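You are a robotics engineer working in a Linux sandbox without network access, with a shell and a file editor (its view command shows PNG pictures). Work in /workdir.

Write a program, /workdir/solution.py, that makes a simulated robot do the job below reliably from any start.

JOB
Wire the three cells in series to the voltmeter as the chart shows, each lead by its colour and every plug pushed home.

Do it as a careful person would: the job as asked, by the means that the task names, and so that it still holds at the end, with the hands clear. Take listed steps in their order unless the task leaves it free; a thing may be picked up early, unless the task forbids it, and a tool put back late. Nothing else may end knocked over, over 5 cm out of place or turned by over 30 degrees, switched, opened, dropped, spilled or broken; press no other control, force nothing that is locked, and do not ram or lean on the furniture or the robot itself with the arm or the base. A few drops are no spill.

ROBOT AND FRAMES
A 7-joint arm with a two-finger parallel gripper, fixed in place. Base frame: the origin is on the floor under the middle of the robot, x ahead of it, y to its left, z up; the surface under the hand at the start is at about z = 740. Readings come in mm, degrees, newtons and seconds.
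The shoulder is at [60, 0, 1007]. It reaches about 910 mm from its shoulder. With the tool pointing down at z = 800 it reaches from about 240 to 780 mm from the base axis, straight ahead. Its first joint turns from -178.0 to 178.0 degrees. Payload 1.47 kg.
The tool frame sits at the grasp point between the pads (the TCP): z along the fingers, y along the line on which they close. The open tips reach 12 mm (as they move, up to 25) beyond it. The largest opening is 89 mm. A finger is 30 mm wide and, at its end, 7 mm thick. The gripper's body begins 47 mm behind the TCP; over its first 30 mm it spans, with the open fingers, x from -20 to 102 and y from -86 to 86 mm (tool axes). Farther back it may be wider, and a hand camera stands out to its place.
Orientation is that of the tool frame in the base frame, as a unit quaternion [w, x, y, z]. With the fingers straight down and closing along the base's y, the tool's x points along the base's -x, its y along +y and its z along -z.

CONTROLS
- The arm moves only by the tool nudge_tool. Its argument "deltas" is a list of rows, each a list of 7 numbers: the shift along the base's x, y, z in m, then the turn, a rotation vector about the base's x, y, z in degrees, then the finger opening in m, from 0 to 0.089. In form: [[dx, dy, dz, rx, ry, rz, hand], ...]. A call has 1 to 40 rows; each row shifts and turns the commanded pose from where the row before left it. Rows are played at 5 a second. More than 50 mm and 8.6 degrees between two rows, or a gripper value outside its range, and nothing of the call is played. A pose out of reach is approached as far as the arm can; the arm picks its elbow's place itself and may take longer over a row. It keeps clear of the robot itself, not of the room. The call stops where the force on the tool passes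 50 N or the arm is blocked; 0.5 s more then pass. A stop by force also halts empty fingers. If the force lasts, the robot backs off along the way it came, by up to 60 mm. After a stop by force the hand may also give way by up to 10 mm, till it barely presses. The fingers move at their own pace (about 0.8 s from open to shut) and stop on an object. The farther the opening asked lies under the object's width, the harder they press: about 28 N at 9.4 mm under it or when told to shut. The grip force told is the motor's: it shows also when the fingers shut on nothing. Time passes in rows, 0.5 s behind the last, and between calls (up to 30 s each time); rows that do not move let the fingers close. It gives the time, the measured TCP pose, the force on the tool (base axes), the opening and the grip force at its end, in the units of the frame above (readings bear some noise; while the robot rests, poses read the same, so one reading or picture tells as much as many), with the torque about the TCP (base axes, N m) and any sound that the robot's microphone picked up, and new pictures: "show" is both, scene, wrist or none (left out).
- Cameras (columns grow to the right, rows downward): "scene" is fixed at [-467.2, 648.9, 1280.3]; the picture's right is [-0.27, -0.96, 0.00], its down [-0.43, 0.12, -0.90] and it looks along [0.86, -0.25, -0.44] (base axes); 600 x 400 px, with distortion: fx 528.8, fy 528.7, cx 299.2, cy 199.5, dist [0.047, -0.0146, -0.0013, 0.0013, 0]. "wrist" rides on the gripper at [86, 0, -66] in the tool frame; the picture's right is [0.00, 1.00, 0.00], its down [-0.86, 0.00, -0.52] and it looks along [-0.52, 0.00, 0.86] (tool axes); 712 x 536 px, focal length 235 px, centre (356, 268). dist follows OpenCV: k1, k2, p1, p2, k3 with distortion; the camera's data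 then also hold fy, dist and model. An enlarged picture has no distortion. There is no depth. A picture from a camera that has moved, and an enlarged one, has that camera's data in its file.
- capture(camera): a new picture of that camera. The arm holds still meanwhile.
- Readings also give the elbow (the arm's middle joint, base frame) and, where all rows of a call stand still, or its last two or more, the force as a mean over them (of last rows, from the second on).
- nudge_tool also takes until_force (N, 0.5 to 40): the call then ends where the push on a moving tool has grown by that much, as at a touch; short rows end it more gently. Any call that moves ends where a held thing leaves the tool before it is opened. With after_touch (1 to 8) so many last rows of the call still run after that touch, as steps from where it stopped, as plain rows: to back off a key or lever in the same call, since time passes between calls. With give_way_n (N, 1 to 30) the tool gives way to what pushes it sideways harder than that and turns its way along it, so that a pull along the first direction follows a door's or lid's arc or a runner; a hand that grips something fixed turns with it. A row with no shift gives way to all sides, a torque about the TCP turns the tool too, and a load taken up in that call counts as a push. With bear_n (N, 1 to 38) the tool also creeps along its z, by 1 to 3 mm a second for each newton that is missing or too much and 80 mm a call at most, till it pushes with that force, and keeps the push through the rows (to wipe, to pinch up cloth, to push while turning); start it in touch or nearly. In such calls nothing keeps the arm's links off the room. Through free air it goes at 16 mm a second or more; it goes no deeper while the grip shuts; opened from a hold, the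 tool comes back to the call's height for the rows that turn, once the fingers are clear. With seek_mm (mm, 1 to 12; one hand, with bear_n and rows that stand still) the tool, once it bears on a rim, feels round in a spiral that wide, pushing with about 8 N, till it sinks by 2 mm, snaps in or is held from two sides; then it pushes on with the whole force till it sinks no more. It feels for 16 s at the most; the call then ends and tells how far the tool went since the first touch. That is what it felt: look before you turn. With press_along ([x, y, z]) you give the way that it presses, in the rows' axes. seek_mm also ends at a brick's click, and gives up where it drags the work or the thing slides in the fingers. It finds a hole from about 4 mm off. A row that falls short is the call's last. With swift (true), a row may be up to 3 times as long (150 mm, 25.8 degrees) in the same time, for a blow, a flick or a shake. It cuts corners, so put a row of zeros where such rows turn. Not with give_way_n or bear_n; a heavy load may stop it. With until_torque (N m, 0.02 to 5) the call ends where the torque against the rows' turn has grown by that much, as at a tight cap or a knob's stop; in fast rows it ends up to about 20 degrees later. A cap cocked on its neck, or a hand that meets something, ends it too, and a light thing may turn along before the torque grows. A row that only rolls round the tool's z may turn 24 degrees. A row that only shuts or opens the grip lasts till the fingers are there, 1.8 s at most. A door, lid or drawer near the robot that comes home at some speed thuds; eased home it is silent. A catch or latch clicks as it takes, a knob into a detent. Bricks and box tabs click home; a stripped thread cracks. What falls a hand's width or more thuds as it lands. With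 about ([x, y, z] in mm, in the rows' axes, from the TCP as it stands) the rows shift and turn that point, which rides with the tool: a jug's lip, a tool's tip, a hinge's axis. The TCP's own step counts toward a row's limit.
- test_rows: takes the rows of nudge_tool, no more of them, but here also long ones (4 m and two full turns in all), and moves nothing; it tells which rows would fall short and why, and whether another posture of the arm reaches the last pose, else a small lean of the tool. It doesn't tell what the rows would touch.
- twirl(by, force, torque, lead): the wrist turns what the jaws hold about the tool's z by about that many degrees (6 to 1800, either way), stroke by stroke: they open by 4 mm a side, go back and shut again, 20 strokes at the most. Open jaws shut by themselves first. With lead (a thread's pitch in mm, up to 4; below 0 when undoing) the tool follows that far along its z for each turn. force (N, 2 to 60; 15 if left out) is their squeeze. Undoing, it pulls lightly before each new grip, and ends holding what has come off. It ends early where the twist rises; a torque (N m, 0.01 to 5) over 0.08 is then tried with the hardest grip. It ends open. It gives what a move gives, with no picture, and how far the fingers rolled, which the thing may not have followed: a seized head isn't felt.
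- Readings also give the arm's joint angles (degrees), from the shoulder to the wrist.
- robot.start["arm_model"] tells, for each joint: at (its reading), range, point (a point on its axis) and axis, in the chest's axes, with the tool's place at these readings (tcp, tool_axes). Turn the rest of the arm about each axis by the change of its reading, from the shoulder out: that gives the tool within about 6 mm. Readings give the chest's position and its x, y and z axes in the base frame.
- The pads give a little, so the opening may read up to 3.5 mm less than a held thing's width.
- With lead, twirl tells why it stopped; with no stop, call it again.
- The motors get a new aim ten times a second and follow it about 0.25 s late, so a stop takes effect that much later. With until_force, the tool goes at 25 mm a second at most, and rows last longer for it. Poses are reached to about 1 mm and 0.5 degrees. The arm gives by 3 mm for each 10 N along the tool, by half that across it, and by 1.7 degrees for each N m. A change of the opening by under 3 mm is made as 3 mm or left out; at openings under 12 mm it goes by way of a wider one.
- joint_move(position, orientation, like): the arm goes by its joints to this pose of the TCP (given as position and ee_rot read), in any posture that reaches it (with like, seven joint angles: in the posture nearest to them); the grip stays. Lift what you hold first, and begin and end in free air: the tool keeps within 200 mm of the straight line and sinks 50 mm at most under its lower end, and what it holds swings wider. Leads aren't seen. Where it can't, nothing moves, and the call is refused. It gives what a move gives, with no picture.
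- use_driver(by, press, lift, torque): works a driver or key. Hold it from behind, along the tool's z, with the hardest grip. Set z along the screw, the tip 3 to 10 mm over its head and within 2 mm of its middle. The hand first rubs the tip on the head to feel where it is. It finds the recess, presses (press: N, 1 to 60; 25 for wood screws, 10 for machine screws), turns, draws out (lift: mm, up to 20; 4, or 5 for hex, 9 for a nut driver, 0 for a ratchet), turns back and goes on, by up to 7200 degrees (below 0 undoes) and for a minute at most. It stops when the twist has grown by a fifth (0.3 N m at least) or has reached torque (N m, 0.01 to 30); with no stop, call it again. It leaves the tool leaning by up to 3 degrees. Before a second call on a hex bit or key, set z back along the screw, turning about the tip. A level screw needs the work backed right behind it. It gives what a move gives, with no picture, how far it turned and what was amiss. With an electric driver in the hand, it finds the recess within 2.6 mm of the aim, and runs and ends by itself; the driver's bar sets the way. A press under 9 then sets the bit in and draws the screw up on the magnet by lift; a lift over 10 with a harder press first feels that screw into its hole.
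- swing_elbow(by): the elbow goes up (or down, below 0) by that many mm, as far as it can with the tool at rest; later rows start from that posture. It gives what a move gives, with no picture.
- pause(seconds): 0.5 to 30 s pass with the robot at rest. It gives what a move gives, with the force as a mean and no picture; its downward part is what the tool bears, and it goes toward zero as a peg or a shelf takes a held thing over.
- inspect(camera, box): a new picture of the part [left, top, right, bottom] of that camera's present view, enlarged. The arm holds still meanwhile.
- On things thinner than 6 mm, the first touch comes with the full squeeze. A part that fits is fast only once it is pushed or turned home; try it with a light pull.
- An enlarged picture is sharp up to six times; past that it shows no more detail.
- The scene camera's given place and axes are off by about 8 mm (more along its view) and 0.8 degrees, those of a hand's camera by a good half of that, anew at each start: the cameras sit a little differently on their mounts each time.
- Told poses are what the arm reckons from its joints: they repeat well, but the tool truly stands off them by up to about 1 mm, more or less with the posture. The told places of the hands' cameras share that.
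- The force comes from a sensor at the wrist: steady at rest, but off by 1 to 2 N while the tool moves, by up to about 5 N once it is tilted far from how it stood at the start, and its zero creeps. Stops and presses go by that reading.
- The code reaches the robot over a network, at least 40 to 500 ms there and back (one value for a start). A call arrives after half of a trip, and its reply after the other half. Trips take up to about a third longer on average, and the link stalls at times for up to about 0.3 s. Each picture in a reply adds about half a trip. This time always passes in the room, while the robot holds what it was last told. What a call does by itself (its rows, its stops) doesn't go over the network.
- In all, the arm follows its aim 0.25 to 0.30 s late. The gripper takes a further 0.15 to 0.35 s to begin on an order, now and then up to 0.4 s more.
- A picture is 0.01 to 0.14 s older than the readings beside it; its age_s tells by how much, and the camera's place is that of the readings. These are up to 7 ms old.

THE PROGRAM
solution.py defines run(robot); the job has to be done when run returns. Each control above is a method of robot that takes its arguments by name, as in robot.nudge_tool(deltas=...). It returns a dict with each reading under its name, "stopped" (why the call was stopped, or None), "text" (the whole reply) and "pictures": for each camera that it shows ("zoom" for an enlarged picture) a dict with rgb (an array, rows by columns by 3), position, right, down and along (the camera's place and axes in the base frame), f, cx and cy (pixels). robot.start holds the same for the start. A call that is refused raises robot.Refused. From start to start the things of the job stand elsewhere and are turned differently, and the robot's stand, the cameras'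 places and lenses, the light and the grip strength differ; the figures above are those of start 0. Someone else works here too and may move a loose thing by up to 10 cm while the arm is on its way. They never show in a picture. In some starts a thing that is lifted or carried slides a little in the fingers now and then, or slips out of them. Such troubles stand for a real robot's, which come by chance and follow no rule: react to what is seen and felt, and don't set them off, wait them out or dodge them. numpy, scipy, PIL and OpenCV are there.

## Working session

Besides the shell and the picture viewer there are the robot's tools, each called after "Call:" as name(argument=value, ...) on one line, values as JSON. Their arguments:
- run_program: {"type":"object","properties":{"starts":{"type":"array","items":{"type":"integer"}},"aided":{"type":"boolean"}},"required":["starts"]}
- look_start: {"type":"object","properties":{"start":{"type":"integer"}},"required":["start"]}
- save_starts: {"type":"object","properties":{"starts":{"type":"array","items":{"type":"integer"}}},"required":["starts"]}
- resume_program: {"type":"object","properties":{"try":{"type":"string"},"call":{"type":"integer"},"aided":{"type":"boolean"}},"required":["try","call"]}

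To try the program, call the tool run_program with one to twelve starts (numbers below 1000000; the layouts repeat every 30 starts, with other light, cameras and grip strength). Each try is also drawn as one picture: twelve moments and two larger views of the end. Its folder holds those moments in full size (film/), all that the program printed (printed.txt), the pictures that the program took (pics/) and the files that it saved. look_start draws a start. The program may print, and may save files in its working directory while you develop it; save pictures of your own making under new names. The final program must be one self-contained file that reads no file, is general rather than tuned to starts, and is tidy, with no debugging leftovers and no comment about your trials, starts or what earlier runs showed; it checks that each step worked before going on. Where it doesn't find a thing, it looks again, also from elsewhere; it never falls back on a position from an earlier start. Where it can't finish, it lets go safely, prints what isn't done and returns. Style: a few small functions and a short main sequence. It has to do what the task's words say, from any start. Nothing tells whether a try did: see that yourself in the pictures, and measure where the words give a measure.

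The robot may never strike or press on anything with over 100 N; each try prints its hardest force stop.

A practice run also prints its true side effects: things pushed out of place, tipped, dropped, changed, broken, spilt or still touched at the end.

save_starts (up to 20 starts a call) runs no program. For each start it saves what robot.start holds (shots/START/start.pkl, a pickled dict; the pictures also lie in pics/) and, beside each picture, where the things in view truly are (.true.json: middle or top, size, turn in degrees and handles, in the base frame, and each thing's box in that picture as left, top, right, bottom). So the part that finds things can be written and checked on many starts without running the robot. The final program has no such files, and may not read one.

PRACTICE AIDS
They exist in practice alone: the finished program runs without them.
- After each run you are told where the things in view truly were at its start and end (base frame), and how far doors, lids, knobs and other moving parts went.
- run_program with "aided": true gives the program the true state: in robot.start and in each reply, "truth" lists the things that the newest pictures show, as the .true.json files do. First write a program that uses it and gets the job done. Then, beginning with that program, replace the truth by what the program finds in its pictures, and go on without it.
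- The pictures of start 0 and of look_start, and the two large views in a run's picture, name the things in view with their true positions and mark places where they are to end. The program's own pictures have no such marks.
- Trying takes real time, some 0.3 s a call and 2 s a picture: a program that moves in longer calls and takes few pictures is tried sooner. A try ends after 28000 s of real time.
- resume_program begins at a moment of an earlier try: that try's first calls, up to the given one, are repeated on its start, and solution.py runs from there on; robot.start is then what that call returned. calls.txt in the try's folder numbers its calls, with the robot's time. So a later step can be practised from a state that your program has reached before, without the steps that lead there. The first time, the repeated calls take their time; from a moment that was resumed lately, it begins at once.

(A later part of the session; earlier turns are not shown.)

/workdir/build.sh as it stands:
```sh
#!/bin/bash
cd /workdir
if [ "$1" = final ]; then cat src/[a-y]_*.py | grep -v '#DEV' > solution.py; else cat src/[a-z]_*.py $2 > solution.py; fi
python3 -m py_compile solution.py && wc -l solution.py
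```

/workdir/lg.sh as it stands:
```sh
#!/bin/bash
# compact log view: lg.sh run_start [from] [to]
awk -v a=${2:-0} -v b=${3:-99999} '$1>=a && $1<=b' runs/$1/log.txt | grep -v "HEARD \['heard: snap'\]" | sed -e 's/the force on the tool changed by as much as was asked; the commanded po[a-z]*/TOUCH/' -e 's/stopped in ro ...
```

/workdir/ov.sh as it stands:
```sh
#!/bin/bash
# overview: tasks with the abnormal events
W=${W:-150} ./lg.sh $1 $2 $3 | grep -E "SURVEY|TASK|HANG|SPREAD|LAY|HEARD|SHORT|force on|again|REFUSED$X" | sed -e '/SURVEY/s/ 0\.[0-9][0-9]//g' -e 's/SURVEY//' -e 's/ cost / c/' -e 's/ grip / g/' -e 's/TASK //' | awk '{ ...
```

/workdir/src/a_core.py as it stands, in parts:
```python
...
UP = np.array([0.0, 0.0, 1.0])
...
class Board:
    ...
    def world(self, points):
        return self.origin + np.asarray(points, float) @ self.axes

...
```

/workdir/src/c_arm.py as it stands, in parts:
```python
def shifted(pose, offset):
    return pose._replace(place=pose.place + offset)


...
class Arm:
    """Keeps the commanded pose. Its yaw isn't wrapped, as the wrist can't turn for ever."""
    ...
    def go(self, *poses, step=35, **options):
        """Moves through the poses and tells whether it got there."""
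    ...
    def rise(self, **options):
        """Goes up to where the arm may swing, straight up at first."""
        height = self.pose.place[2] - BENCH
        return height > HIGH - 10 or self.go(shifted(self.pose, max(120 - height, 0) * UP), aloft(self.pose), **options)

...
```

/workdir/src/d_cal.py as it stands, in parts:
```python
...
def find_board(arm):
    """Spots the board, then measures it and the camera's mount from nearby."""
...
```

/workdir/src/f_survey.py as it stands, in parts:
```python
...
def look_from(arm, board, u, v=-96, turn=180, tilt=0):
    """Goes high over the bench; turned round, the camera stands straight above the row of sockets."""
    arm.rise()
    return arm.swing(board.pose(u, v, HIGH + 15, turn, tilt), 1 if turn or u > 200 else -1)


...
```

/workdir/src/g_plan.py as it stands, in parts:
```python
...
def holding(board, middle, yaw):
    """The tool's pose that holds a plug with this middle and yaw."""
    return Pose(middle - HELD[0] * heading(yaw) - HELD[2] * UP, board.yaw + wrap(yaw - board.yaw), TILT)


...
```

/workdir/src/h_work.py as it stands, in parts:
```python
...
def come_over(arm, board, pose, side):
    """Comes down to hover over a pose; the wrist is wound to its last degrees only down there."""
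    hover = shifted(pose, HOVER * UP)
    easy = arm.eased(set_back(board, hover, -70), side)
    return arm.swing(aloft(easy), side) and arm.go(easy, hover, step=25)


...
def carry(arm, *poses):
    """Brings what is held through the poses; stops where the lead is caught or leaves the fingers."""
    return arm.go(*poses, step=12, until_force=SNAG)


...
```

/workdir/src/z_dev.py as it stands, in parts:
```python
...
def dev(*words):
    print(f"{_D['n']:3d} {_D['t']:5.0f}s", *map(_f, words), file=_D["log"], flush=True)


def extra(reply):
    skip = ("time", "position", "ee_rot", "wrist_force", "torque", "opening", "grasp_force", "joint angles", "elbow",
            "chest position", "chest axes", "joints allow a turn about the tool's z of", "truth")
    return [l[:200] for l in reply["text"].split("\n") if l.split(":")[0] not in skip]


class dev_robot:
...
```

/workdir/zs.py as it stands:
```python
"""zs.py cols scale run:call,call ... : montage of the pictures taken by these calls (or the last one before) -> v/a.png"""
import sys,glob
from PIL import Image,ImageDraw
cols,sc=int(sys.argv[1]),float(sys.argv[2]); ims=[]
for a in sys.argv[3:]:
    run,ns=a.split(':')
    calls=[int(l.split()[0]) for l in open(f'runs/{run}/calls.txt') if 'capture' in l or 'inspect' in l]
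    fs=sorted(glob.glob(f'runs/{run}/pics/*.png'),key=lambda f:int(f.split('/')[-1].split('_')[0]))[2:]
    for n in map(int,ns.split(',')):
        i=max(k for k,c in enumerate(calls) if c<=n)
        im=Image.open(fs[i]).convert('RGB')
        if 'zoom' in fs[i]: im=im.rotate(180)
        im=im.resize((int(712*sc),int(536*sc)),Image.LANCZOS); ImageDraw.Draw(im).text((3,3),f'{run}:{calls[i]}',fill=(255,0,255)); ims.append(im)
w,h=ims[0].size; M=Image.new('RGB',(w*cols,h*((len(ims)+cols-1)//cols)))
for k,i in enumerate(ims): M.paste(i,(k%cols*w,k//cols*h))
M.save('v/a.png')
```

```bash
cd /workdir && for s in 37 42; do echo == $s; W=260 ./lg.sh 020_start$s | tail -9; done; for s in 38 39 41 43; do echo == $s; X="|held.*fit 0\.[0-4]" W=170 ./ov.sh 020_start$s | grep -v SPREAD | head -48; done
```

```text
== 37
151 502s TASK yellow [750. -88.] side 1 -> Zn2 seat cost 0.10 grip 0.07
152 508s swing like [-4 23 5 84 10 64 129] got [-2 22 3 84 11 64 128] 
154 510s hover 0.88 roll 0 [-1.1 6. 0. ] -0.61 clutter 0.57
157 517s grip 14.10 [0.0, -0.8, 0.6] [-0.7 0.8 -0.5]
157 517s SPREAD 54 -1
161 568s move SHORT left [-108. 86.4 59.8] F [0.4, -0.7, 0.2] J [15 27 50 112 -37 60 -90] o 14.10 []
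161 568s LAY [142.3 -156.8 30.5] 7.67
161 568s REFUSED nudge_tool row 1 steps farther than a row can; nothing moved
162 572s move row 9: TOUCH left [0.9 -0.8 -17.1] F [0.2, -0.5, 1.6] J [14 30 45 120 -45 42 -83] o 14.10 
== 42
124 372s TASK yellow [669. -88.] side 1 -> Zn2 seat cost 0.04 grip 0.00
125 376s swing like [-8 23 5 83 11 65 126] got [-7 23 3 83 11 65 126] 
127 380s hover 0.87 roll 0 [-1.4 3.1 0. ] -0.21 clutter 0.55
130 386s grip 14.10 [0.1, 0.3, 0.2] [-0.3 -1.6 -1.4]
130 386s SPREAD 54 -1
133 433s move SHORT left [-105.5 78.2 23. ] F [0.1, 0.1, 0.2] J [-10 11 61 124 -25 58 -99] o 14.10 []
133 433s LAY [139. -107. 30.5] -3.45
133 433s REFUSED nudge_tool row 1 steps farther than a row can; nothing moved
134 439s move row 15: TOUCH left [0.1 0.3 -2.6] F [0.1, -0.1, 1.0] J [-2 23 47 133 -46 35 -82] o 14.10 
== 38
18  2 10 bla(-11,-35,5) bla(648,14,3) blu(-3,-117,-13) blu(114,-144,-13) red(103,-66,-32) red(205,-129,-33) yel(360,-124,27)
18  yellow [360. -124.] side 1 -> Cu1 lay c-5.50 g0.22
27  LAY [-225. -107. 30.5] 0.00
35  2 10 bla(-11,-35,6) bla(648,13,3) blu(-3,-117,-13) blu(114,-144,-13) red(103,-66,-32) red(205,-129,-34) yel(-226,-91,-6) 0.7
35  red [103. -66.] side -1 -> Cu3 seat c0.26 g0.05
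57  2 10 bla(-10,-35,3) bla(648,13,3) blu(-3,-116,4) blu(110,-98,6) red(445,-79,-11) yel(-226,-91,-6) yel(-133,-88,13)
57  red [445. -79.] side 1 -> V+ seat c0.22 g0.14
77  2 9 bla(-10,-36,2) bla(648,14,4) blu(-3,-116,5) blu(110,-98,6) yel(-225,-91,-6) yel(-133,-88,14)
77  blue [-3. -116.] side -1 -> Cu2 seat c1.21 g1.09
84  LAY [-1.8 -132.1 33. ] 364.22
92  2 8 bla(-15,-36,5) bla(647,14,3) blu(-7,-116,8) blu(109,-98,4) yel(-226,-91,-6) yel(-133,-88,15)
92  blue [109. -98.] side -1 -> Zn3 seat c1.09 g0.86
119  LAY [278.6 -106.9 30.5] -4.57
127  2 10 bla(197,-142,24) bla(625,-1,-53) blu(185,-75,-11) blu(280,-100,-5) yel(-226,-91,-6) yel(-133,-88,13)
127  black [197. -142.] side 1 -> Zn1 lay c-2.75 g0.02
134  LAY [8.5 -104.7 30.5] 29.88
142  2 11 bla(0,-89,32) bla(625,-1,-54) blu(187,-79,-26) blu(220,-106,14) yel(-226,-91,-6) yel(-133,-88,13)
142  blue [187. -79.] side -1 -> Cu2 seat c1.70 g1.52
164  2 9 bla(29,-105,50) bla(622,-14,-95) blu(277,-89,24) yel(-226,-91,-6) yel(-133,-88,13)
164  black [29. -105.] side 1 -> Zn1 lay c-3.78 g0.00
172  2 12 bla(29,-104,49) bla(622,-13,-95) blu(277,-89,25) yel(-226,-91,-6) yel(-133,-88,13)
172  black [29. -104.] side 1 -> Zn1 lay c-1.29 g0.00
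180  2 9 bla(29,-104,51) bla(623,-13,-93) blu(274,-86,18) yel(-226,-91,-5) yel(-133,-88,14)
180  blue [274. -86.] side 1 -> Zn3 seat c2.45 g2.22
214  2 6 bla(29,-104,51) bla(623,-13,-96) yel(-226,-91,-6) yel(-133,-88,13)
214  yellow [-133. -88.] side -1 -> Zn2 seat c0.36 g0.32
235  2 4 bla(29,-104,49) bla(622,-13,-96) yel(61,-81,-12)
235  yellow [61. -81.] side -1 -> Cu1 seat c0.73 g0.56
271  LAY [-34.7 -106.2 30.5] 18.15
279  2 5 bla(8,-119,36) bla(622,-13,-96) yel(-33,-104,40)
279  yellow [-33. -104.] side -1 -> Cu1 seat c2.02 g0.70
299  2 3 bla(16,-113,35) bla(622,-13,-95)
299  black [16. -113.] side -1 -> Zn1 seat c1.42 g0.10
313  move SHORT left [13.7 14.3 -0.4] F [-11.9, -6.0, 1.9] J [175 -78 -91 118 -93 78 -110] o 14.40 ['heard: snap']
315  move SHORT left [-2.6 0.3 197.2] F [0.1, 0.2, -0.1] J [175 -77 -91 119 -94 78 -108] o 26.00 ['out of reach, approached as far as the arm can: row 1 (row 1: joint
316  move SHORT left [-0.7 0. -27.9] F [-0.3, 0.4, -0.3] J [175 -78 -91 119 -94 78 -108] o 26.00 ['out of reach, approached as far as the arm can: row 1 (row 1: joint
319  move SHORT left [-1.8 1.3 192.9] F [-0.1, 0.0, -0.5] J [175 -76 -91 119 -93 77 -108] o 26.00 ['out of reach, approached as far as the arm can: row 1 (row 1: join
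320  move SHORT left [-0.7 0.9 -23. ] F [-1.3, 1.6, 0.3] J [175 -78 -91 119 -95 78 -107] o 26.40 ['out of reach, approached as far as the arm can: row 2 (row 2: joint
327  2 2 bla(622,-13,-96)
341  7 4 bla(622,-12,-94)
353  2 2 bla(622,-13,-95)
367  7 4 bla(622,-14,-95)
379  2 1 bla(622,-13,-96)
393  7 5 bla(622,-12,-94)
405  2 2 bla(622,-13,-95)
419  7 6 bla(622,-13,-95)
431  2 1 bla(623,-13,-96)
445  7 4 bla(622,-14,-95)
== 39
18  2 10 bla(-89,-83,6) bla(570,-34,2) blu(-80,1,-14) blu(36,-31,-16) red(200,-83,-25) red(309,-134,-26) yel(394,-50,-32) ye
18  yellow [496. -114.] side -1 -> Zn2 lay c-5.86 g0.05
27  LAY [725. -107. 30.5] 0.00
35  2 10 bla(-88,-83,6) bla(569,-34,4) blu(-80,1,-14) blu(36,-31,-16) red(200,-83,-25) red(309,-134,-25) yel(631,-90,-14) y
35  red [200. -83.] side -1 -> Cu3 seat c0.25 g0.03
57  2 8 bla(-88,-83,11) bla(569,-35,-13) blu(-80,1,-14) blu(36,-31,-16) red(441,-75,-2) yel(631,-90,-14) yel(726,-90,4)
57  red [441. -75.] side 1 -> V+ seat c0.22 g0.13
84  2 6 bla(-89,-83,12) bla(569,-35,-12) blu(-80,0,-14) blu(36,-31,-16) yel(631,-91,-13) yel(726,-90,4)
84  blue [36. -31.] side -1 -> Zn3 seat c3.86 g3.77
106  2 6 bla(-88,-83,11) bla(569,-35,-12) blu(185,-99,6) yel(631,-90,-14) yel(726,-90,4)
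106  blue [185. -99.] side -1 -> Cu2 seat c3.83 g1.08
133  2 5 bla(-89,-83,11) bla(569,-35,-12) yel(631,-90,-14) yel(726,-90,4)
133  yellow [631. -90.] side 1 -> Cu1 seat c0.04 g0.00
155  2 3 bla(-88,-82,10) bla(569,-35,-12) yel(148,-83,8)
155  yellow [148. -83.] side -1 -> Zn2 seat c0.08 g0.01
175  2 2 bla(-88,-83,9) bla(569,-35,-11)
175  black [-88. -83.] side -1 -> Zn1 seat c0.09 g0.00
202  2 1 bla(569,-35,-12)
202  black [569. -35.] cord side 1 -> COM lay c5.16 g0.16
208  LAY [520. -140. 29.] -2.76
216  2 1 bla(525,-87,2)
216  black [525. -87.] side 1 -> COM seat c0.14 g0.00
== 41
18  2 11 bla(-60,16,-4) bla(596,-57,-7) blu(-25,-87,-14) blu(92,-115,-14) red(68,-28,-4) red(187,-37,-4) yel(410,-47,-1) yel
18  yellow [530. -53.] side 1 -> Zn2 lay c-5.98 g0.00
26  2 13 bla(-60,16,-4) bla(596,-56,-7) blu(-24,-87,-13) blu(93,-116,-14) red(68,-27,-4) red(187,-36,-4) yel(410,-47,-4) yel
26  yellow [410. -47.] side 1 -> Cu1 lay c-5.57 g0.41
35  LAY [-245. -107. 30.5] 0.00
43  2 9 bla(-60,16,-5) bla(596,-57,-7) blu(-24,-87,-14) blu(92,-115,-15) red(68,-27,-4) red(187,-36,-4) yel(-244,-90,-3) ye
43  red [68. -27.] side -1 -> Cu3 seat c0.01 g0.00
65  2 8 bla(-60,16,-5) bla(596,-56,-6) blu(-22,-85,12) blu(98,-73,8) red(440,-83,-9) yel(-244,-90,-3) yel(-149,-83,17)
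65  red [440. -83.] side 1 -> V+ seat c0.38 g0.35
99  2 8 bla(-60,16,-6) bla(596,-57,-7) blu(-23,-85,11) blu(98,-73,8) yel(-244,-90,-2) yel(-149,-83,17)
99  blue [-23. -85.] side -1 -> Cu2 seat c0.23 g0.18
128  2 10 bla(-60,16,-4) bla(596,-56,-8) blu(287,-73,2) yel(-244,-90,-3) yel(-148,-84,17)
128  blue [287. -73.] side 1 -> Zn3 seat c0.09 g0.01
155  2 6 bla(-60,16,-4) bla(596,-56,-7) yel(-244,-90,-3) yel(-149,-83,18)
155  yellow [-149. -83.] side -1 -> Zn2 seat c0.47 g0.45
191  2 4 bla(-60,16,-6) bla(596,-56,-8) yel(50,-82,-7)
191  yellow [50. -82.] side -1 -> Cu1 seat c0.07 g0.01
218  2 3 bla(-60,16,-4) bla(596,-57,-7)
218  black [596. -57.] side 1 -> COM seat c0.15 g0.12
238  2 1 bla(-60,16,-4)
238  black [-60. 16.] cord side -1 -> Zn1 lay c5.50 g0.50
244  LAY [-20. -140. 29.] -10.45
252  2 1 bla(-11,-73,-27)
252  black [-11. -73.] side -1 -> Zn1 seat c2.66 g0.08
== 43
22  3 14 bla(-126,-41,-1) bla(531,-77,-9) blu(-58,-52,5) blu(62,-44,4) red(145,-114,31) red(246,-69,36) yel(377,-88,-8) yel(
22  yellow [498. -92.] side 1 -> Zn2 lay c-5.85 g0.09
30  LAY [705. -107. 30.5] 0.00
38  2 11 bla(-126,-41,-1) bla(530,-86,174) blu(-57,-52,4) blu(63,-44,4) red(146,-114,31) red(246,-69,37) yel(612,-90,-14) y
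38  red [246. -69.] side 1 -> V+ seat c0.25 g0.02
59  2 8 bla(-126,-40,0) bla(532,-72,-10) blu(-58,-52,5) blu(62,-44,4) red(326,-91,18) yel(612,-90,-14) yel(708,-91,2)
59  red [326. -91.] side 1 -> Cu3 seat c0.75 g0.51
79  2 8 bla(-126,-40,-0) bla(531,-78,-11) blu(-58,-52,4) blu(62,-43,3) yel(612,-90,-14) yel(708,-91,1)
79  blue [62. -43.] side -1 -> Zn3 seat c0.04 g0.00
116  LAY [280.5 -107. 30.5] 1.62
124  2 9 bla(-126,-40,-0) bla(532,-72,-10) blu(183,-83,-5) blu(282,-90,6) yel(612,-90,-14) yel(708,-91,2)
124  blue [183. -83.] side -1 -> Cu2 seat c0.11 g0.01
154  3 11 bla(-126,-41,-1) bla(531,-77,-10) blu(294,-81,-0) yel(612,-90,-14) yel(708,-91,2)
154  blue [294. -81.] side 1 -> Zn3 seat c0.26 g0.02
181  2 5 bla(-126,-40,0) bla(532,-74,-10) yel(612,-90,-13) yel(708,-91,2)
181  yellow [612. -90.] side 1 -> Cu1 seat c0.04 g0.00
205  3 5 bla(-126,-41,-0) bla(531,-78,-9) yel(147,-82,0)
205  yellow [147. -82.] side -1 -> Zn2 seat c0.09 g0.00
225  2 2 bla(-126,-40,-0) bla(531,-78,-11)
225  black [531. -78.] side 1 -> COM seat c0.09 g0.00
245  2 1 bla(-126,-40,-0)
245  black [-126. -40.] side -1 -> Zn1 seat c0.10 g0.01
```

```bash
cd /workdir && W=200 ./lg.sh 020_start38 77 120 | grep -v -E "opts|SURVEY|hole"; W=200 ./lg.sh 020_start38 292 316| grep -v -E "opts|hole"; python3 zs.py 4 0.62 020_start38:80,92,95,103,127,142,164,327
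```

```text
 77 252s TASK blue [-3. -116.] side -1 -> Cu2 seat cost 1.21 grip 1.09
 78 258s swing like [69 -16 3 131 -8 52 -148] got [66 -16 5 130 -7 52 -149] 
 80 260s hover 0.90 roll 0 [0.7 0.4 0. ] -0.46 clutter 1.40
 83 266s grip 14.80 [-0.2, -0.4, 4.1] [0.3 0.4 1.1]
 83 266s SPREAD 280 1
 84 270s move row 8: TOUCH left [178.8 -209.1 69.9] F [1.7, 0.0, -0.4] J [61 1 9 145 -15 21 -146] o 14.80 
 84 270s LAY [-1.8 -132.1 33. ] 364.22
 86 274s move row 9: TOUCH left [-1.2 -0.6 -2.2] F [0.1, -0.2, 0.6] J [62 12 4 144 -30 11 -134] o 14.80 
 89 290s swing like [67 0 0 108 0 73 22] got [55 0 12 108 0 73 22] 
 91 293s swing like [8 15 0 89 0 76 -37] got [10 14 -2 89 0 76 -37] 
 92 293s TASK blue [109. -98.] side -1 -> Zn3 seat cost 1.09 grip 0.86
 93 298s swing like [54 -19 3 133 -7 53 -149] got [53 -19 4 133 -7 53 -149] 
 95 300s hover 0.76 roll 0 [-2.4 0.5 0. ] 2.31 clutter 1.62
 98 306s grip 14.00 [-0.2, 0.2, 0.2] [0.5 0.3 -1.1]
 98 306s SPREAD 194 1
103 351s held blue edge -1.1 pin 3.6 fill 64 fit 0.85 p 2.5 reach 0.0 y 0.0 z 1.3 true None None o 14.00 J [-17 8 49 134 -11 46 174]
106 357s aim [0. 5.3 0.3]
107 358s move row 5: TOUCH left [7.3 12.4 -0.5] F [-0.4, 0.4, 0.0] J [3 16 29 132 -12 21 176] o 14.00 
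107 358s poke [-0.6 2.6 -0.2] [-0.6 -0. 0. ]
110 363s held blue edge -2.6 pin 3.6 fill 57 fit 0.85 p 2.4 reach 3.2 y 0.1 z -0.3 true None None o 14.00 J [5 6 27 134 -6 46 171]
113 368s aim [-1. 5.6 0.3]
114 371s move row 9: TOUCH left [5.6 4.1 0.7] F [-2.1, -1.0, -0.1] J [16 15 17 133 -3 18 170] o 14.00 
114 371s poke [0. -5.3 0.4] [-0.8 -2.2 -0.1]
115 373s move row 9: TOUCH left [16.5 16.9 0.2] F [-0.9, -0.5, -1.1] J [19 16 14 132 -2 19 168] o 14.00 
115 373s push 22 [279.9 -35.8 68.9] [-0.3 -1. -1.1] False
116 377s move row 15: TOUCH left [10.6 10.5 3.4] F [-1.4, -0.6, -0.3] J [24 19 9 127 0 22 168] o 14.00 
116 377s push 32 [279.9 -20.8 65.5] [-0.6 -1.4 -0.3] False
119 384s held blue edge -4.6 pin 5.1 fill 46 fit 0.85 p 7.5 reach 3.2 y 0.7 z -0.9 true None None o 14.00 J [23 6 8 134 -3 46 169]
119 384s LAY [278.6 -106.9 30.5] -4.57
292 871s move row 9: TOUCH left [5.3 5.1 -0.4] F [1.8, 1.7, -1.5] J [6 27 54 128 -52 30 -127] o 14.00 
292 871s poke [-0.1 -5.9 -0.8] [0.1 2.5 -1.5]
293 874s move row 12: TOUCH left [13.9 14. 0.4] F [-0.5, -0.3, -1.1] J [7 28 53 125 -52 32 -128] o 14.00 
293 874s push 22 [53.7 -28.3 71.2] [-0.1 -0.6 -1.1] True
296 889s swing like [67 0 0 108 0 73 22] got [50 0 18 108 0 73 22] 
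298 891s swing like [8 15 0 89 0 76 -37] got [9 15 -1 89 1 77 -37] 
299 891s SURVEY 2 3 bla(16,-113,35) 0.69 bla(622,-13,-95) 0.69
299 891s TASK black [16. -113.] side -1 -> Zn1 seat cost 1.42 grip 0.10
300 895s swing like [65 -17 3 131 -8 53 -148] got [64 -17 4 131 -7 52 -149] 
302 900s hover 0.68 roll 45 [-0.6 -0.4 2.9] -1.11 clutter 0.00
305 906s grip 14.40 [0.0, 0.0, -0.1] [0.7 0.2 -0.4]
308 911s held black edge -3.4 pin 3.2 fill 53 fit 0.80 p -0.2 reach 0.0 y -1.6 z -1.6 true None None o 14.40 J [174 -45 -98 125 -48 63 -122]
311 916s aim [-1.1 5.8 -0.7]
312 918s move row 8: TOUCH left [2.1 4.5 -0. ] F [1.2, 0.4, 0.5] J [175 -72 -93 121 -90 73 -107] o 14.40 
312 918s poke [-1.5 -5.9 -0.8] [0.6 1.1 0.5]
313 922s move SHORT left [13.7 14.3 -0.4] F [-11.9, -6.0, 1.9] J [175 -78 -91 118 -93 78 -110] o 14.40 ['heard: snap']
313 922s push 22 [-0.2 -28.5 71.7] [-4.2 -12.7 1.9] True
315 925s move SHORT left [-2.6 0.3 197.2] F [0.1, 0.2, -0.1] J [175 -77 -91 119 -94 78 -108] o 26.00 ['out of reach, approached as far as the arm can: row 1 (row 1: joint 1 at its end (1 is at the sho
316 926s move SHORT left [-0.7 0. -27.9] F [-0.3, 0.4, -0.3] J [175 -78 -91 119 -94 78 -108] o 26.00 ['out of reach, approached as far as the arm can: row 1 (row 1: joint 1 at its end (1 is at the sho
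```

View /workdir/v/a.png

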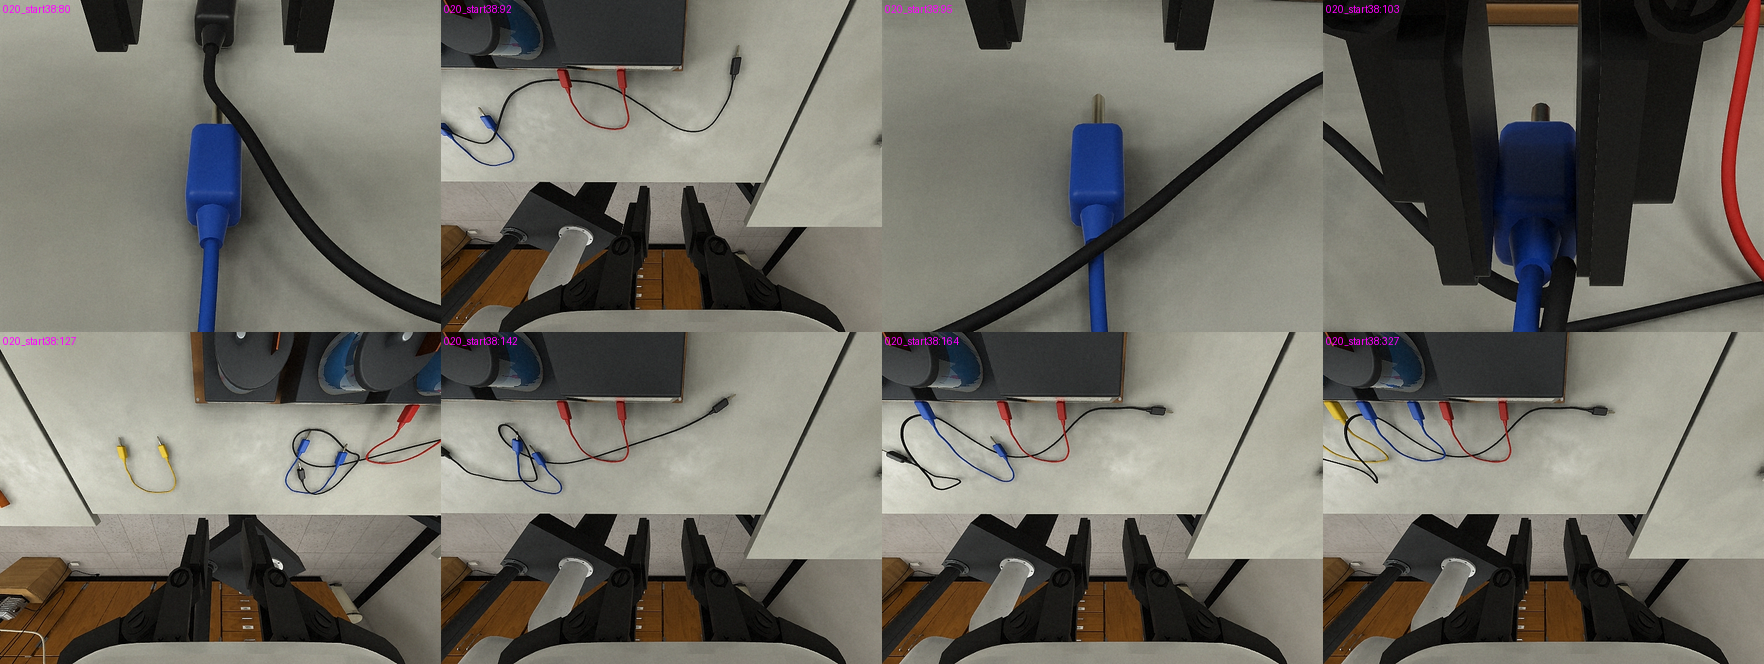

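```bash
cd /workdir && cat > probe.py <<'EOF'


def J(arm, tag):
    dev(tag, np.round(arm.reply["joint angles"]).astype(int), "elbow", np.round(arm.reply["elbow"]), arm.reply["stopped"] or "", extra(arm.reply)[:2])


def run(robot):
    robot = dev_robot(robot)
    arm = Arm(robot)
    board = find_board(arm)
    for mode in (0, 1, 2):
        pose = shifted(holding(board, board.world([16, -113, 7]), board.yaw + 34), 25 * UP)
        arm.rise()
        come_over(arm, board, pose, -1); J(arm, f"hover{mode}")
        def up(tag):
            arm.reply = robot.swing_elbow(by=300); J(arm, tag + " up")
        if mode == 1:
            up("hover")
        arm.go(pose, step=8); J(arm, "down")
        carry(arm, shifted(pose, 40 * UP)); J(arm, "lift")
        carry(arm, board.pose(0, -135, 92, 0, -5)); J(arm, "look")
        if mode:
            up("look")
        carry(arm, board.pose(0, -66, 70)); J(arm, "ready")
        carry(arm, board.pose(0, -30, 70)); J(arm, "in")
        if not mode:
            up("in")
        arm.rise(step=12, until_force=7); J(arm, "risen")
        look_from(arm, board, 0)
EOF
./build.sh dev probe.py
```

```text
1135 solution.py
```

Call:
run_program(starts=[38], aided=true)

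```text
start 38: the program ran to its end; ended at 118 s after 45 calls; force stops 0; side effects: none; picture: runs/021_start38/film.png
truly, at the start (base frame, mm): yellow test lead middle [510.0, 69.0, 743.0]; yellow banana plug middle [479.0, 165.0, 747.0], turned -18.0 degrees; yellow banana plug middle [593.0, 127.0, 747.0], turned -18.0 degrees; blue test lead middle [192.0, 334.0, 743.0]; blue banana plug middle [230.0, 427.0, 747.0], turned -58.0 degrees; blue banana plug middle [293.0, 325.0, 747.0], turned -58.0 degrees; red test lead middle [275.0, 312.0, 743.0]; red banana plug middle [340.0, 388.0, 747.0], turned -77.0 degrees; red banana plug middle [367.0, 271.0, 747.0], turned -77.0 degrees; black test lead middle [492.0, 229.0, 743.0]; black banana plug middle [281.0, 490.0, 747.0], turned -41.0 degrees; black banana plug middle [780.0, 59.0, 747.0], turned -41.0 degrees
truly, at the end (base frame, mm): yellow test lead middle [510.0, 69.0, 743.0]; yellow banana plug middle [479.0, 165.0, 747.0], turned -18.0 degrees; yellow banana plug middle [593.0, 127.0, 747.0], turned -18.0 degrees; blue test lead middle [192.0, 334.0, 743.0]; blue banana plug middle [230.0, 427.0, 747.0], turned -58.0 degrees; blue banana plug middle [293.0, 325.0, 747.0], turned -58.0 degrees; red test lead middle [275.0, 312.0, 743.0]; red banana plug middle [340.0, 388.0, 747.0], turned -77.0 degrees; red banana plug middle [367.0, 271.0, 747.0], turned -77.0 degrees; black test lead middle [492.0, 229.0, 743.0]; black banana plug middle [281.0, 490.0, 747.0], turned -41.0 degrees; black banana plug middle [780.0, 59.0, 747.0], turned -41.0 degrees
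```

```bash
cd /workdir && W=230 ./lg.sh 021_start38 14; cat runs/020_start*/log.txt | grep " held " | sed -E 's/.*J \[ *//; s/\]//' | awk '{a=$3<0?-$3:$3; h[int(a/15)]++} END{for(k=0;k<8;k++) print k*15, h[k]}'
```

```text
 15 19s swing like [65 -17 3 131 -8 53 -148] got [65 -17 4 131 -8 52 -148] 
 16 23s hover0 [150 -41 -87 141 -61 42 -152] elbow [250. -49. 1230.] []
 17 26s down [161 -40 -103 141 -71 34 -146] elbow [264. -15. 1223.] []
 18 28s lift [153 -40 -92 142 -64 39 -150] elbow [253. -39. 1230.] []
 19 30s look [175 -38 -102 126 -41 58 -126] elbow [251. 35. 1232.] []
 20 34s ready [175 -48 -104 126 -76 52 -107] elbow [291. 32. 1192.] []
 21 36s in [175 -76 -92 119 -93 76 -109] elbow [348. 29. 1075.] []
 22 37s in up [175 -76 -92 119 -93 76 -109] elbow [348. 29. 1076.] ['out of reach, approached as far as the arm can: row 1']
 23 46s risen [176 -63 -72 106 -72 90 -117] elbow [317. 30. 1155.] []
 24 49s swing like [67 0 0 108 0 73 22] got [71 0 -4 108 0 72 22] 
 25 53s swing like [65 -17 3 131 -8 53 -148] got [65 -17 3 131 -8 53 -148] 
 26 58s hover1 [150 -41 -86 141 -61 42 -152] elbow [252. -50. 1229.] []
 27 59s hover up [145 -19 -83 145 -32 26 -172] elbow [163. -9. 1286.] ['out of reach, approached as far as the arm can: row 1']
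 28 62s down [169 -25 -111 143 -54 21 -156] elbow [208. 20. 1264.] []
 29 64s lift [153 -28 -93 143 -50 29 -160] elbow [207. -15. 1265.] []
 30 66s look [175 -37 -102 126 -41 58 -127] elbow [249. 35. 1234.] []
 31 67s look up [175 -37 -102 126 -41 58 -127] elbow [249. 36. 1234.] ['out of reach, approached as far as the arm can: row 1']
 32 70s ready [175 -49 -103 126 -77 52 -107] elbow [293. 32. 1189.] []
 33 72s in [175 -78 -91 119 -94 78 -109] elbow [350. 28. 1066.] []
 34 81s risen [175 -63 -72 107 -72 90 -117] elbow [316. 30. 1156.] []
 35 85s swing like [67 0 0 108 0 73 22] got [68 0 -1 108 0 73 22] 
 36 89s swing like [65 -17 3 131 -8 53 -148] got [66 -17 2 131 -8 53 -148] 
 37 93s hover2 [150 -41 -86 141 -61 42 -152] elbow [249. -48. 1232.] []
 38 95s down [162 -40 -103 141 -72 34 -145] elbow [263. -14. 1225.] []
 39 98s lift [153 -40 -92 142 -64 39 -150] elbow [252. -37. 1231.] []
 40 100s look [175 -37 -102 126 -42 58 -126] elbow [250. 36. 1234.] []
 41 100s look up [175 -37 -102 126 -42 58 -126] elbow [249. 36. 1234.] ['out of reach, approached as far as the arm can: row 1']
 42 104s ready [175 -50 -103 126 -78 53 -106] elbow [294. 32. 1188.] []
 43 106s in [175 -79 -90 120 -95 80 -108] elbow [351. 28. 1061.] ['out of reach, approached as far as the arm can: row 3 (row 3: joint 1 at its end (1 is at the shoulder); short by 3.0 mm and 0.0 degrees)']
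 44 114s risen [175 -63 -72 107 -72 90 -117] elbow [316. 29. 1156.] []
 45 118s swing like [67 0 0 108 0 73 22] got [72 0 -5 108 0 72 22] 
0 87
15 24
30 5
45 2
60 
75 1
90 5
105 
```

```bash
cd /workdir && ls && cat build.sh && wc -l src/*.py && cat src/a_core.py src/b_board.py
```

```text
__pycache__
base.py
boards.pkl
build.sh
cal.pkl
col.py
ed.py
lay.py
lg.sh
lib.py
mont.py
old
ov.sh
pics
probe.py
runs
sheet.py
shots
side.py
solution.py
src
src_old
start0
t_all.py
t_b3.py
t_b4.py
t_blk.py
t_blk2.py
t_board.py
t_box.py
t_cal.py
t_cal2.py
t_hb.py
t_held.py
t_held0.py
t_held2.py
t_held3.py
t_hov.py
t_ik.py
t_lay.py
t_park.py
t_plan.py
t_plug.py
t_plug0.py
t_reach.py
t_str.py
t_sur.py
t_top.py
t_z.py
tri.py
v
zs.py
#!/bin/bash
cd /workdir
if [ "$1" = final ]; then cat src/[a-y]_*.py | grep -v '#DEV' > solution.py; else cat src/[a-z]_*.py $2 > solution.py; fi
python3 -m py_compile solution.py && wc -l solution.py
   98 src/a_core.py
   36 src/b_board.py
  137 src/c_arm.py
   97 src/d_cal.py
   76 src/e_plug.py
  109 src/f_survey.py
  177 src/g_plan.py
  270 src/h_work.py
  106 src/z_dev.py
 1106 total
"""Wires three cells in series to a voltmeter with four banana leads. Lengths in mm, angles in degrees."""
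from collections import namedtuple
from itertools import product

import cv2
import numpy as np
from scipy.ndimage import gaussian_filter1d
from scipy.optimize import least_squares, minimize
from scipy.spatial.transform import Rotation

UP = np.array([0.0, 0.0, 1.0])
BENCH = 740.0
SOCKET_Z = BENCH + 46
# Distance of each socket along the board from the first, as the chart orders them.
SOCKETS = {"Zn1": 0, "Cu1": 54, "Zn2": 140, "Cu2": 194, "Zn3": 280, "Cu3": 334, "V+": 435, "COM": 489}
# The chart's leads in the order of work: the short ones from right to left, then the long one round them all.
CHART = {"red": ("Cu3", "V+"), "blue": ("Cu2", "Zn3"), "yellow": ("Cu1", "Zn2"), "black": ("Zn1", "COM")}
SHORT = ("red", "blue", "yellow")
TILT = 15.0  # the fingers lean forward so that the hand's body stays off the meter
HIGH = 270.0  # height of the tool at which the arm may swing over everything
OPEN = 26.0

Pose = namedtuple("Pose", "place yaw tilt")


def heading(yaw):
    return np.array([np.cos(np.radians(yaw)), np.sin(np.radians(yaw)), 0.0])


def wrap(angle):
    return (angle + 180) % 360 - 180


def tool_axes(yaw, tilt):
    """Fingers down and leaning forward by tilt, the camera behind them."""
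    return Rotation.from_euler("ZY", [yaw, 180 - tilt], degrees=True).as_matrix()


class Board:
    """The row of sockets: u runs along it to the right, v into its face, h up from the bench."""

    def __init__(self, x, y, yaw):
        self.origin, self.yaw = np.array([x, y, BENCH]), yaw
        self.axes = np.array([heading(yaw - 90), heading(yaw), UP])

    def world(self, points):
        return self.origin + np.asarray(points, float) @ self.axes

    def local(self, points):
        return (np.asarray(points, float) - self.origin) @ self.axes.T

    def socket(self, name):
        return self.world([SOCKETS[name], 0, SOCKET_Z - BENCH])

    def grid(self, u_range, v_range, h):
        return self.world(np.stack(np.meshgrid(np.arange(*u_range), np.arange(*v_range), h), -1)[:, :, 0])

    def pose(self, u, v, h, turn=0.0, tilt=TILT):
        return Pose(self.world([u, v, h]), self.yaw + turn, tilt)


class View:
    """A wrist picture with its camera; mount is the camera's turn and shift on its bracket."""

    def __init__(self, picture, mount=np.zeros(6)):
        self.picture = picture
        told = np.array([picture["right"], picture["down"], picture["along"]], float)
        self.axes = Rotation.from_rotvec(mount[:3], degrees=True).as_matrix() @ told
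        self.eye = np.array(picture["position"], float) + mount[3:] @ told
        self.f, self.centre = picture["f"], np.array([picture["cx"], picture["cy"]]) - 0.5

    def pixels(self, points):
        q = (np.asarray(points, float) - self.eye) @ self.axes.T
        return self.centre + self.f * q[..., :2] / np.maximum(q[..., 2:], 1e-3)

    def shows(self, points):
        at = self.pixels(points)
        return bool(np.all((at >= 0) & (at < self.picture["rgb"].shape[1::-1])))

    def rays(self, pixels):
        q = (np.asarray(pixels, float) - self.centre) / self.f
        return q @ self.axes[:2] + self.axes[2]

    def on_level(self, pixels, z):
        rays = self.rays(pixels)
        return self.eye + rays * (z - self.eye[2]) / rays[..., 2:]

    def sample(self, image, points, outside=0):
        """The image's values at a grid of places."""
        at = np.clip(self.pixels(points), -1e4, 1e4).astype(np.float32)
        return cv2.remap(image, at, None, cv2.INTER_LINEAR, borderValue=(outside,) * 3)

    def balanced(self):
        """The picture with the bench as white (1, 1, 1)."""
        rgb = self.picture["rgb"].astype(np.float32)
        value = rgb.max(2)
        pale = (value > np.percentile(value, 75)) & (value - rgb.min(2) < 0.35 * value)
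        return rgb / np.median(rgb[pale], 0).astype(np.float32)


def hues(rgb, low, high, saturation=0.45, value=0.25):
    hsv = cv2.cvtColor(rgb, cv2.COLOR_RGB2HSV)
    return ((hsv[..., 0] - low) % 360 < high - low) & (hsv[..., 1] > saturation) & (hsv[..., 2] > value)


def spot_board(view):
    """The board's rough pose from its coloured discs, dark boxes and blue jars, or None."""
    rgb = view.balanced()
    discs = hues(rgb, -10, 25, value=0.55)
    maps = [cv2.GaussianBlur(m.astype(np.float32), (0, 0), 1.5)
            for m in (discs, rgb.max(2) < 0.5, hues(rgb, 195, 220), rgb.min(2) > 0.6)]
    marks = [[(SOCKETS[s], 0, 46) for s in ("Cu1", "Cu2", "Cu3", "V+")],
             [(u + du, 0, 46) for u in (0, 140, 280, 435) for du in (-20, 27, 74)],
             [(u, 25, 100) for u in (27, 167, 307)],
             [(u, -25, 0) for u in range(0, 500, 60)]]

    def score(pose):
        board = Board(*pose)
        return sum(w * view.sample(m, board.world(p)[None]).mean()
                   for w, m, p in zip((0.5, 0.2, 0.2, 0.1), maps, marks))

    _, _, stats, middles = cv2.connectedComponentsWithStats(discs.astype(np.uint8))
    places = view.on_level(middles[1:][stats[1:, 4] > 8], SOCKET_Z)
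    guesses = []
    for a in places:
        for b in places:
            yaw = np.degrees(np.arctan2(*(b - a)[1::-1])) + 90
            if 80 < np.linalg.norm(b - a) < 400 and (a - view.eye) @ heading(yaw) > 0:
                guesses += [(*(a - SOCKETS[s] * heading(yaw - 90))[:2], yaw) for s in ("Cu1", "Cu2", "Cu3")]
    if not guesses:
        return None
    best = minimize(lambda p: -score(p), max(guesses, key=score), method="Nelder-Mead",
                    options={"initial_simplex": max(guesses, key=score) + np.vstack([np.zeros(3), np.diag([4, 4, 1])])})
    return Board(*best.x) if -best.fun > 0.45 else None
```

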